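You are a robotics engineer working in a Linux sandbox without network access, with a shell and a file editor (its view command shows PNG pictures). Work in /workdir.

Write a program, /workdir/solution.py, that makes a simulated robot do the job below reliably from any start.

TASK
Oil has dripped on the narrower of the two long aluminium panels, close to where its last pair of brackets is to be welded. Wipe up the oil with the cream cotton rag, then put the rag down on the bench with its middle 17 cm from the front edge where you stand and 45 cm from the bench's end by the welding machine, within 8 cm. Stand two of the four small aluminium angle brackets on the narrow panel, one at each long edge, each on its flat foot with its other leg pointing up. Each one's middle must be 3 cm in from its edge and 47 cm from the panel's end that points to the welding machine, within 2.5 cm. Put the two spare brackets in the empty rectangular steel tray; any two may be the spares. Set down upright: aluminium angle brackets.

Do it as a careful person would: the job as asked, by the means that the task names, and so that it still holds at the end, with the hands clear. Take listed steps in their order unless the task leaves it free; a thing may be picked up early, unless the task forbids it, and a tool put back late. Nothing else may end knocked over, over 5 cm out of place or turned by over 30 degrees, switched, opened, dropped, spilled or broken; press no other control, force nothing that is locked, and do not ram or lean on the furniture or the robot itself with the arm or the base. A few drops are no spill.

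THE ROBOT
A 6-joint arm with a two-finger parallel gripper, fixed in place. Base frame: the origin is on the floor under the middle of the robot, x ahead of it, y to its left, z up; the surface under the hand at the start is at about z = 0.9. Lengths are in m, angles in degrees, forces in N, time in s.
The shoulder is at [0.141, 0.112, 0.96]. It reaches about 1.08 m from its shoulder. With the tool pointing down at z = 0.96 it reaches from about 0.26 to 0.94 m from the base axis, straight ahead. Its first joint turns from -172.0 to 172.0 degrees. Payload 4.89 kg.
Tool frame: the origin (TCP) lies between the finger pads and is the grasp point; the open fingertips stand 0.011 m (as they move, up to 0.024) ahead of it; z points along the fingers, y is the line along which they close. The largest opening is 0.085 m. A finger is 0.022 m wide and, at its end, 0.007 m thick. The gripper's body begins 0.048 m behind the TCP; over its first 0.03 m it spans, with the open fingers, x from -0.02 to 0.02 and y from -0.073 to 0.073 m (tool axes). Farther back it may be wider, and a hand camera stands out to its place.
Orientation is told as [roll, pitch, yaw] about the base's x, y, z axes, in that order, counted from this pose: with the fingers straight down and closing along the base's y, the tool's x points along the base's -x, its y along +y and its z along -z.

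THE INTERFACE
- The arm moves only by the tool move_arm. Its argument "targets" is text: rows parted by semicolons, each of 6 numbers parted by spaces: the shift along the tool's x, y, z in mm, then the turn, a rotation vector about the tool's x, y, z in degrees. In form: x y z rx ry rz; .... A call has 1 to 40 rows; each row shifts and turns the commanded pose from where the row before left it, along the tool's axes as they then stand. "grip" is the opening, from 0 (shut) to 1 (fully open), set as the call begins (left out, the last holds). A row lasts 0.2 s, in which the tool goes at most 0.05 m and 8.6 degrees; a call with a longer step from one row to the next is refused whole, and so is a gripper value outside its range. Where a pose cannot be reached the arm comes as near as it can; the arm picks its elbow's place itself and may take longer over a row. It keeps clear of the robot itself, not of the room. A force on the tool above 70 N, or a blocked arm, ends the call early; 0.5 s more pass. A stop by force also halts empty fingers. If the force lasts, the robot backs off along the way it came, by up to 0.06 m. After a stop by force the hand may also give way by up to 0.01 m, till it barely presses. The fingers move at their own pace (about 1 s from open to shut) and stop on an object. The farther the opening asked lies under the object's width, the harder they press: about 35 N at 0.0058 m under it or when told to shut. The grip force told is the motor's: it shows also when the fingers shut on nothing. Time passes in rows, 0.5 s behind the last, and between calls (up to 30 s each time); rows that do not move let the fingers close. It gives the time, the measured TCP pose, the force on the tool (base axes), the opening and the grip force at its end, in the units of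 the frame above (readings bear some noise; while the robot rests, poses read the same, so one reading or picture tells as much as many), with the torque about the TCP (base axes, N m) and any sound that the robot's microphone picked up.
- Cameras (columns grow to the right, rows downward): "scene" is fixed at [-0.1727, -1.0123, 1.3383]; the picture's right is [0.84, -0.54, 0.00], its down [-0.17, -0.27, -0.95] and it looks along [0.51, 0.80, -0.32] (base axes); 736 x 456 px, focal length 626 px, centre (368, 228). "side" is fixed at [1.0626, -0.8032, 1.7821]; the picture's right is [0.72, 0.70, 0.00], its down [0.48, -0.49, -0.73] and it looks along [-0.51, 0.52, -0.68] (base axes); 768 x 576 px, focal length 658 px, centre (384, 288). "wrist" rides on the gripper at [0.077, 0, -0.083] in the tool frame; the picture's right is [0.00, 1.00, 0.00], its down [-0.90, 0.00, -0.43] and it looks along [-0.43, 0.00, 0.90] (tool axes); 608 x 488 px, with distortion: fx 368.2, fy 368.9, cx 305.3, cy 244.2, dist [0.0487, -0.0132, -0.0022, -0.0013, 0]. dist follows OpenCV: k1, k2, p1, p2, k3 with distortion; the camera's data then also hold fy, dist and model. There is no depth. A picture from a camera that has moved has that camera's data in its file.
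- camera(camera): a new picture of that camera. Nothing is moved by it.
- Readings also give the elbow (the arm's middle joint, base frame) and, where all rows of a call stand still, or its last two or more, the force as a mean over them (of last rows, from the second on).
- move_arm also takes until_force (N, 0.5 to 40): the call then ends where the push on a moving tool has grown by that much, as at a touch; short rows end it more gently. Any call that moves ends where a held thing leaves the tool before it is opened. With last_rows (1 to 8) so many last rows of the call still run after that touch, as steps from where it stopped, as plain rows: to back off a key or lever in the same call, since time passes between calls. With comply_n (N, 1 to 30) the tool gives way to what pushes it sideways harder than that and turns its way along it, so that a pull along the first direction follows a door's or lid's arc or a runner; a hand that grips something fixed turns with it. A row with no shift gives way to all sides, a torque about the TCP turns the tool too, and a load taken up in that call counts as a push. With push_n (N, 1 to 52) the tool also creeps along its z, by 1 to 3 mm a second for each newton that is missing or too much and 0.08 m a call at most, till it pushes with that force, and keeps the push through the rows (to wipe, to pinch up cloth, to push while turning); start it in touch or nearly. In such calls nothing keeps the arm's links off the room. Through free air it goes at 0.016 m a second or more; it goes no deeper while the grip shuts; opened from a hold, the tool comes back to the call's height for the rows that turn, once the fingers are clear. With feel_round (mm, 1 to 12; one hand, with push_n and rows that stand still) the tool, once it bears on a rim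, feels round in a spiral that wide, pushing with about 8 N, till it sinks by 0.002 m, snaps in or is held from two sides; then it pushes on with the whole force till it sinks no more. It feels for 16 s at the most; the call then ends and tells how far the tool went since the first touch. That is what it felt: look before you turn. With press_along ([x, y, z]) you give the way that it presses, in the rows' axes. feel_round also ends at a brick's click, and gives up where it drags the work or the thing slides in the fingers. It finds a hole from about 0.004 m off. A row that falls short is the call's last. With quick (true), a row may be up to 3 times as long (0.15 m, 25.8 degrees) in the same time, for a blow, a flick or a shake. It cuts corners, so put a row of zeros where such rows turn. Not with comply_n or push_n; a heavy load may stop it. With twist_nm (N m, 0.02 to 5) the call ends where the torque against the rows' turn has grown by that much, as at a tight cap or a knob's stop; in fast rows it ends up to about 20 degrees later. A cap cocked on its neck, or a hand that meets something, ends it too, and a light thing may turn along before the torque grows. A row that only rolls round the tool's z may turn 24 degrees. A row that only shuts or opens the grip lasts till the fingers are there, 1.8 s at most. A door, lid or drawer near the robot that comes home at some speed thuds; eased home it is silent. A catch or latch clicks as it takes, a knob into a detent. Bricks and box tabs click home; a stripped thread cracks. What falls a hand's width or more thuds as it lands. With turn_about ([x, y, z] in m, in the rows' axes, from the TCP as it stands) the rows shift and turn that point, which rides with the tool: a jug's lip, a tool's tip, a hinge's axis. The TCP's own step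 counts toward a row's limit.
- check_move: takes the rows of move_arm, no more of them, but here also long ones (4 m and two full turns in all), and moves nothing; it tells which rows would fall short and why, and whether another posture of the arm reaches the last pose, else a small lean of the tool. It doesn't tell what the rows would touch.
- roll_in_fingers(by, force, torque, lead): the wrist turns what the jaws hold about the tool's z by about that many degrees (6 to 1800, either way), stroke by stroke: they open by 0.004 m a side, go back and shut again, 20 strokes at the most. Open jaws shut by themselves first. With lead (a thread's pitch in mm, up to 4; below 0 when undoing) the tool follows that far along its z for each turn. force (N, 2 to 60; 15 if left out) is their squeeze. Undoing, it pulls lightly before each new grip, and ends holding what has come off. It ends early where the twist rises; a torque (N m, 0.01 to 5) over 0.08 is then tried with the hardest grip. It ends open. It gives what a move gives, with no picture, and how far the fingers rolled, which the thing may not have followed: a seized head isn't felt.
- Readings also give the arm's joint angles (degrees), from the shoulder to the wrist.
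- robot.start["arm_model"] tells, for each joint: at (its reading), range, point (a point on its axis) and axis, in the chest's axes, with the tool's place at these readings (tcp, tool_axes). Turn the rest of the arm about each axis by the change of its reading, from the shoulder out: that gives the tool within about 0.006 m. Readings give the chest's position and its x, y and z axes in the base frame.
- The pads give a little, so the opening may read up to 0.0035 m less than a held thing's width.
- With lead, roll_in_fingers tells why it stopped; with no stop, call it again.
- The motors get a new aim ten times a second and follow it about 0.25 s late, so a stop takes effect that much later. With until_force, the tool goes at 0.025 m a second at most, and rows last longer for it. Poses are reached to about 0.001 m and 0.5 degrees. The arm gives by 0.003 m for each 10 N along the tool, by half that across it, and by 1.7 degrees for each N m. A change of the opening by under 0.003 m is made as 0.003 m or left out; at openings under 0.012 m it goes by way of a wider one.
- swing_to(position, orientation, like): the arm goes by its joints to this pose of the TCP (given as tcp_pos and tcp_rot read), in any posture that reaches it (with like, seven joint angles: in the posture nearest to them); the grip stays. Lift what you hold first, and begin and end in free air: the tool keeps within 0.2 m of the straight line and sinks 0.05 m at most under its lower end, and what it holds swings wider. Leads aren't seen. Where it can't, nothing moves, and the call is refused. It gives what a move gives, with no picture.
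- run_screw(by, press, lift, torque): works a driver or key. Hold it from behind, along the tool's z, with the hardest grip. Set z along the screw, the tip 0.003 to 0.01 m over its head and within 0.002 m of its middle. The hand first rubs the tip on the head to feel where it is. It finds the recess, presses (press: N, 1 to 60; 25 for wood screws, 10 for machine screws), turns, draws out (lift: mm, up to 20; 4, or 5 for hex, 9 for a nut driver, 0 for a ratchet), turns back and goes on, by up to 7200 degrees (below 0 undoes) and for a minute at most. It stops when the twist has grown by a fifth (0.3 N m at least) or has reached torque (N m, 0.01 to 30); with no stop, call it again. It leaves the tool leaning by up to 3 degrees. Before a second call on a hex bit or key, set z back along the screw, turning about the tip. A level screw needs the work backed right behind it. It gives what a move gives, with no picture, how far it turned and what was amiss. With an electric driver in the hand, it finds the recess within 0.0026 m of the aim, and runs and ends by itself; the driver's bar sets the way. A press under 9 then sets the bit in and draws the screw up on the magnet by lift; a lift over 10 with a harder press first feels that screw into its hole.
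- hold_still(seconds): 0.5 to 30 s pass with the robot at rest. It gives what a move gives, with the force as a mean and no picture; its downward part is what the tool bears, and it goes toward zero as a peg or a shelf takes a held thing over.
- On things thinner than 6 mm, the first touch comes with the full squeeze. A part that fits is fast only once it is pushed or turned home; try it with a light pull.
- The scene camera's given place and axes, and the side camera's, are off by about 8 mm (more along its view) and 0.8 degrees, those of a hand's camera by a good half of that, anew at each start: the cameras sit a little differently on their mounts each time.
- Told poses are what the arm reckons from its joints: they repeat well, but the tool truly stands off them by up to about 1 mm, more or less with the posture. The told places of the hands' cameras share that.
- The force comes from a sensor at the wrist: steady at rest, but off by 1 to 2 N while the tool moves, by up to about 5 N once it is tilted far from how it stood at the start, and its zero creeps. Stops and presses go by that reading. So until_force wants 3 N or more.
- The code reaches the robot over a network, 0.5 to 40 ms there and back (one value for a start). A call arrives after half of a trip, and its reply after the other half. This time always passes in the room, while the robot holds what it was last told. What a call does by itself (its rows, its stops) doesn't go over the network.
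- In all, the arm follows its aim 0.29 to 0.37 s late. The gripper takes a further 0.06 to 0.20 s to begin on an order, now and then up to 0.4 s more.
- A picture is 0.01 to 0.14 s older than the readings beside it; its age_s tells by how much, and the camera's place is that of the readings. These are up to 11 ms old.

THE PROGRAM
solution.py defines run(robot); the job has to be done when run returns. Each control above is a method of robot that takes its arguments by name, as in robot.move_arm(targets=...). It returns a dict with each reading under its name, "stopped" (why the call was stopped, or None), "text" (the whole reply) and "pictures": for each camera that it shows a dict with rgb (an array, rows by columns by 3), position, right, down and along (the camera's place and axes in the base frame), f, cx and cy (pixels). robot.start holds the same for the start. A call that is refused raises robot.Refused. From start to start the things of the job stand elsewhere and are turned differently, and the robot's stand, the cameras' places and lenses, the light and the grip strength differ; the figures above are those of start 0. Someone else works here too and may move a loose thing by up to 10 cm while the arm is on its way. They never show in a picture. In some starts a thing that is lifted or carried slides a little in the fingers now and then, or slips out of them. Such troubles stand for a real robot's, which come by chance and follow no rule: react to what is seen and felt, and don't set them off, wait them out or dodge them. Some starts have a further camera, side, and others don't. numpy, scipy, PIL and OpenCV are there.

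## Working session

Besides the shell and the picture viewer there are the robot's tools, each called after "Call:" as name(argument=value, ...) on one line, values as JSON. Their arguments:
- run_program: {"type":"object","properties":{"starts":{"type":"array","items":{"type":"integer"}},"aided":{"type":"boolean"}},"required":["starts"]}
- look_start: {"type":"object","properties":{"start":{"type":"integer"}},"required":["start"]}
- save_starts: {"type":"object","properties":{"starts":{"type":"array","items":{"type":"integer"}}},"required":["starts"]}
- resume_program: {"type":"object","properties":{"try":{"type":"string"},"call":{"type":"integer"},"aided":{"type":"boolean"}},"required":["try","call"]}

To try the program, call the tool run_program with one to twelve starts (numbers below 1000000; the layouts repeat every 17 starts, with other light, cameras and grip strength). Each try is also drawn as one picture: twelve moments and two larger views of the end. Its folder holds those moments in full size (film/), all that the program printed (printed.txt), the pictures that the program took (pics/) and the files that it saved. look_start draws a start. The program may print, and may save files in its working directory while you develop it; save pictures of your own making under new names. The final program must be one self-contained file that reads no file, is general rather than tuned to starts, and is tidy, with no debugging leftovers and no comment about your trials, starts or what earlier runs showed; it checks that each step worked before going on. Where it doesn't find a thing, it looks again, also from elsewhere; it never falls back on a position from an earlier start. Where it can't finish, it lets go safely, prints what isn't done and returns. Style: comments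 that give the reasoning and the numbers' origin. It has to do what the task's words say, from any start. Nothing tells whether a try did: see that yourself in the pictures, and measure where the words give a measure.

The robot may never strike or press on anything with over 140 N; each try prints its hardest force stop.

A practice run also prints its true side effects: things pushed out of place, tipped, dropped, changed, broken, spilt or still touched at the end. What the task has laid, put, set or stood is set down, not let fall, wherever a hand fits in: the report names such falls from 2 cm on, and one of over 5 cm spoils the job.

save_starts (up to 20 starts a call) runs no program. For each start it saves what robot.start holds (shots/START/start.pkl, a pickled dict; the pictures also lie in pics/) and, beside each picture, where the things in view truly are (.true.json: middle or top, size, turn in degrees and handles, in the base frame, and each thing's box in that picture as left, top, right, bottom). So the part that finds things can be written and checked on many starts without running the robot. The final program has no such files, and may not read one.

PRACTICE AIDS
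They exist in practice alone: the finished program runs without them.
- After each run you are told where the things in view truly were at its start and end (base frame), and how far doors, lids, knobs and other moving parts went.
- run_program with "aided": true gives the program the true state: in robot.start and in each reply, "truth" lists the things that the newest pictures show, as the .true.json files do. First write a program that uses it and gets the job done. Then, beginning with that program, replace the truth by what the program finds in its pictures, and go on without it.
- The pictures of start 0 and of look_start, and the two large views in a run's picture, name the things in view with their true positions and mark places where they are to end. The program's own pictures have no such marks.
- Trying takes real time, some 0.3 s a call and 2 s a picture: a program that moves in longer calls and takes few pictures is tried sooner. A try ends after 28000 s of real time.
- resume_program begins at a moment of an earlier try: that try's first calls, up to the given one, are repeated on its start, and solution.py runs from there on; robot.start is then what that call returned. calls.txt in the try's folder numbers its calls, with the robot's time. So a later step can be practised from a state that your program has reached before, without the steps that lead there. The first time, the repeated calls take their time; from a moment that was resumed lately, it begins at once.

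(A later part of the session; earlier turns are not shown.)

View /tmp/a.jpg

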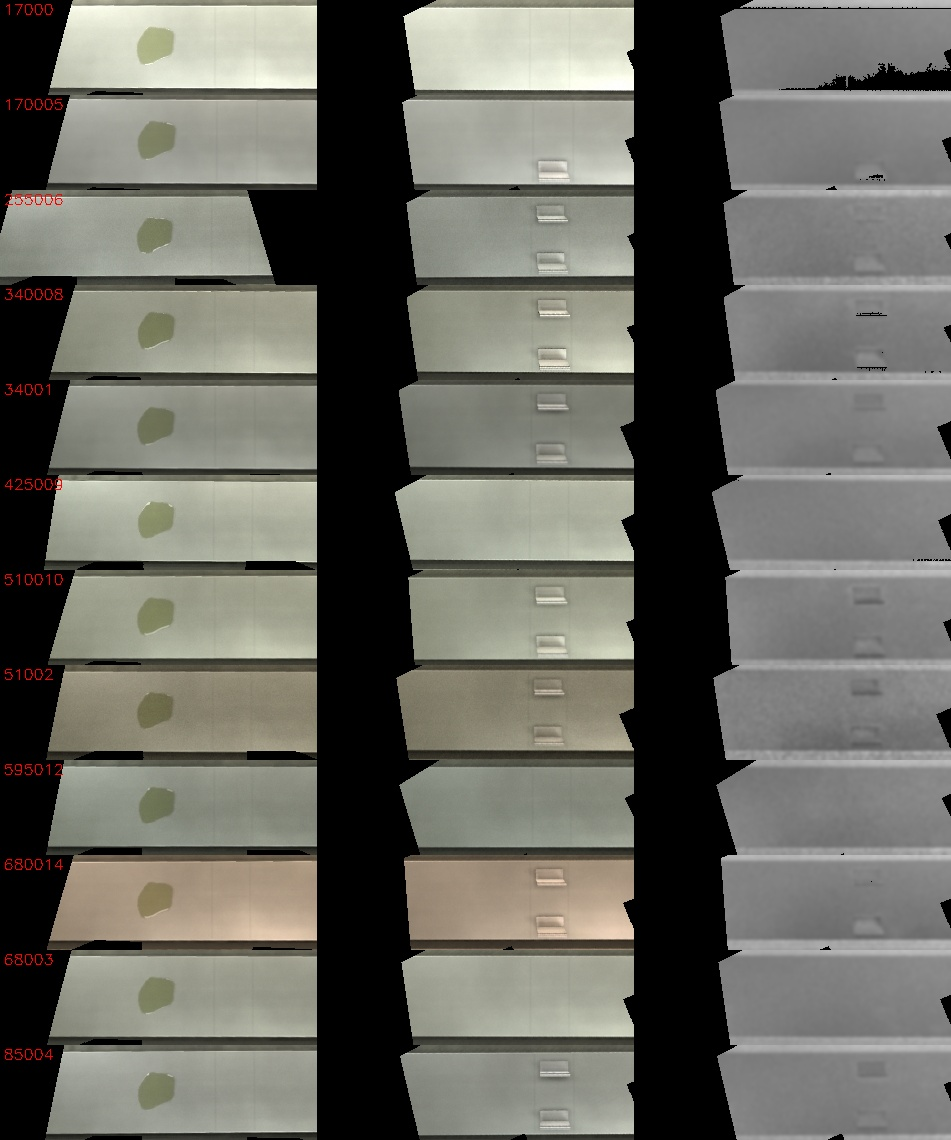

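View /workdir/runs/025_start85004/film.png

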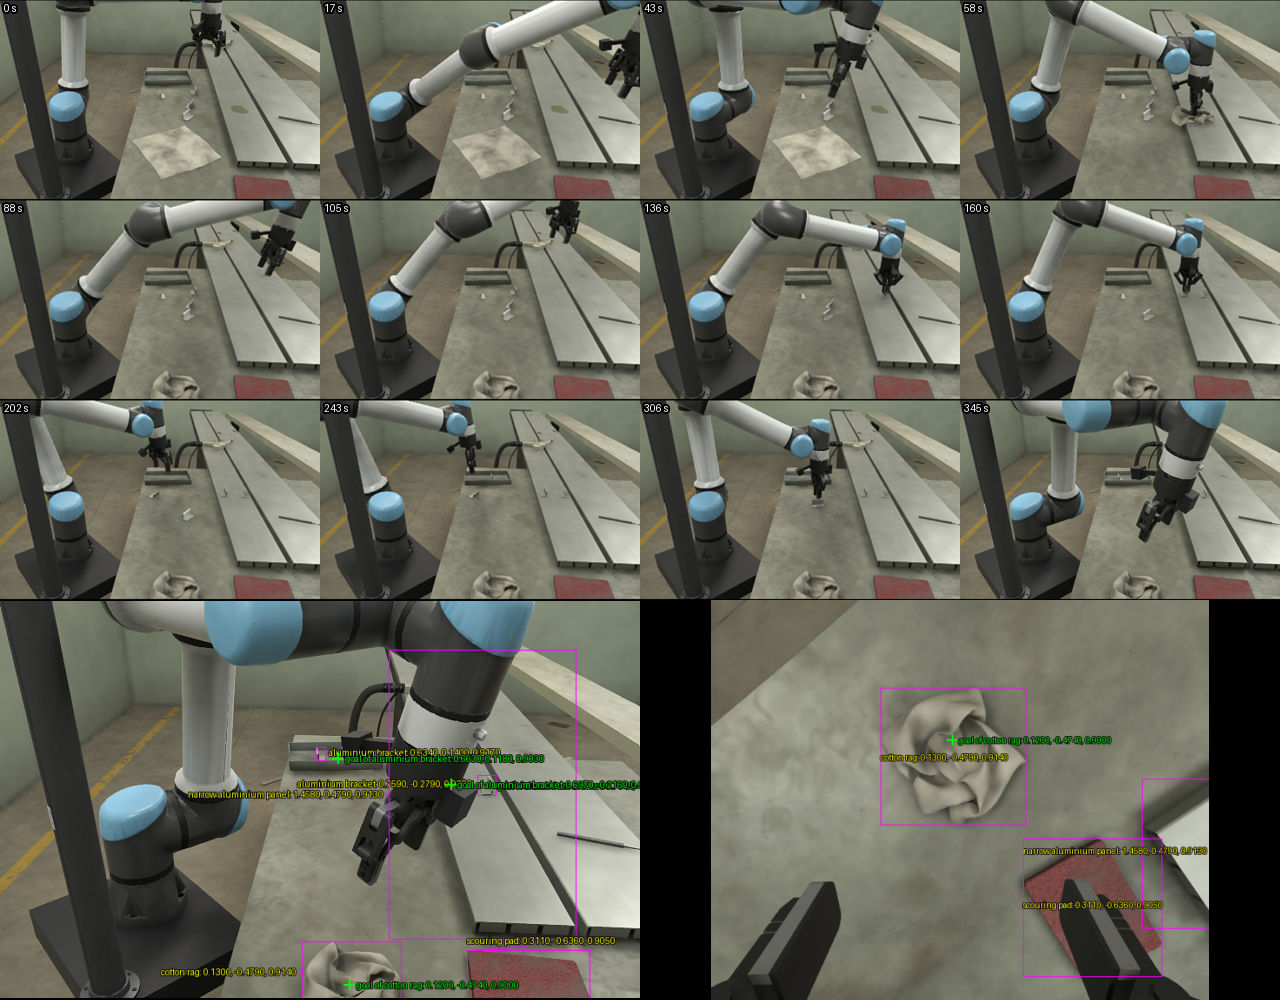

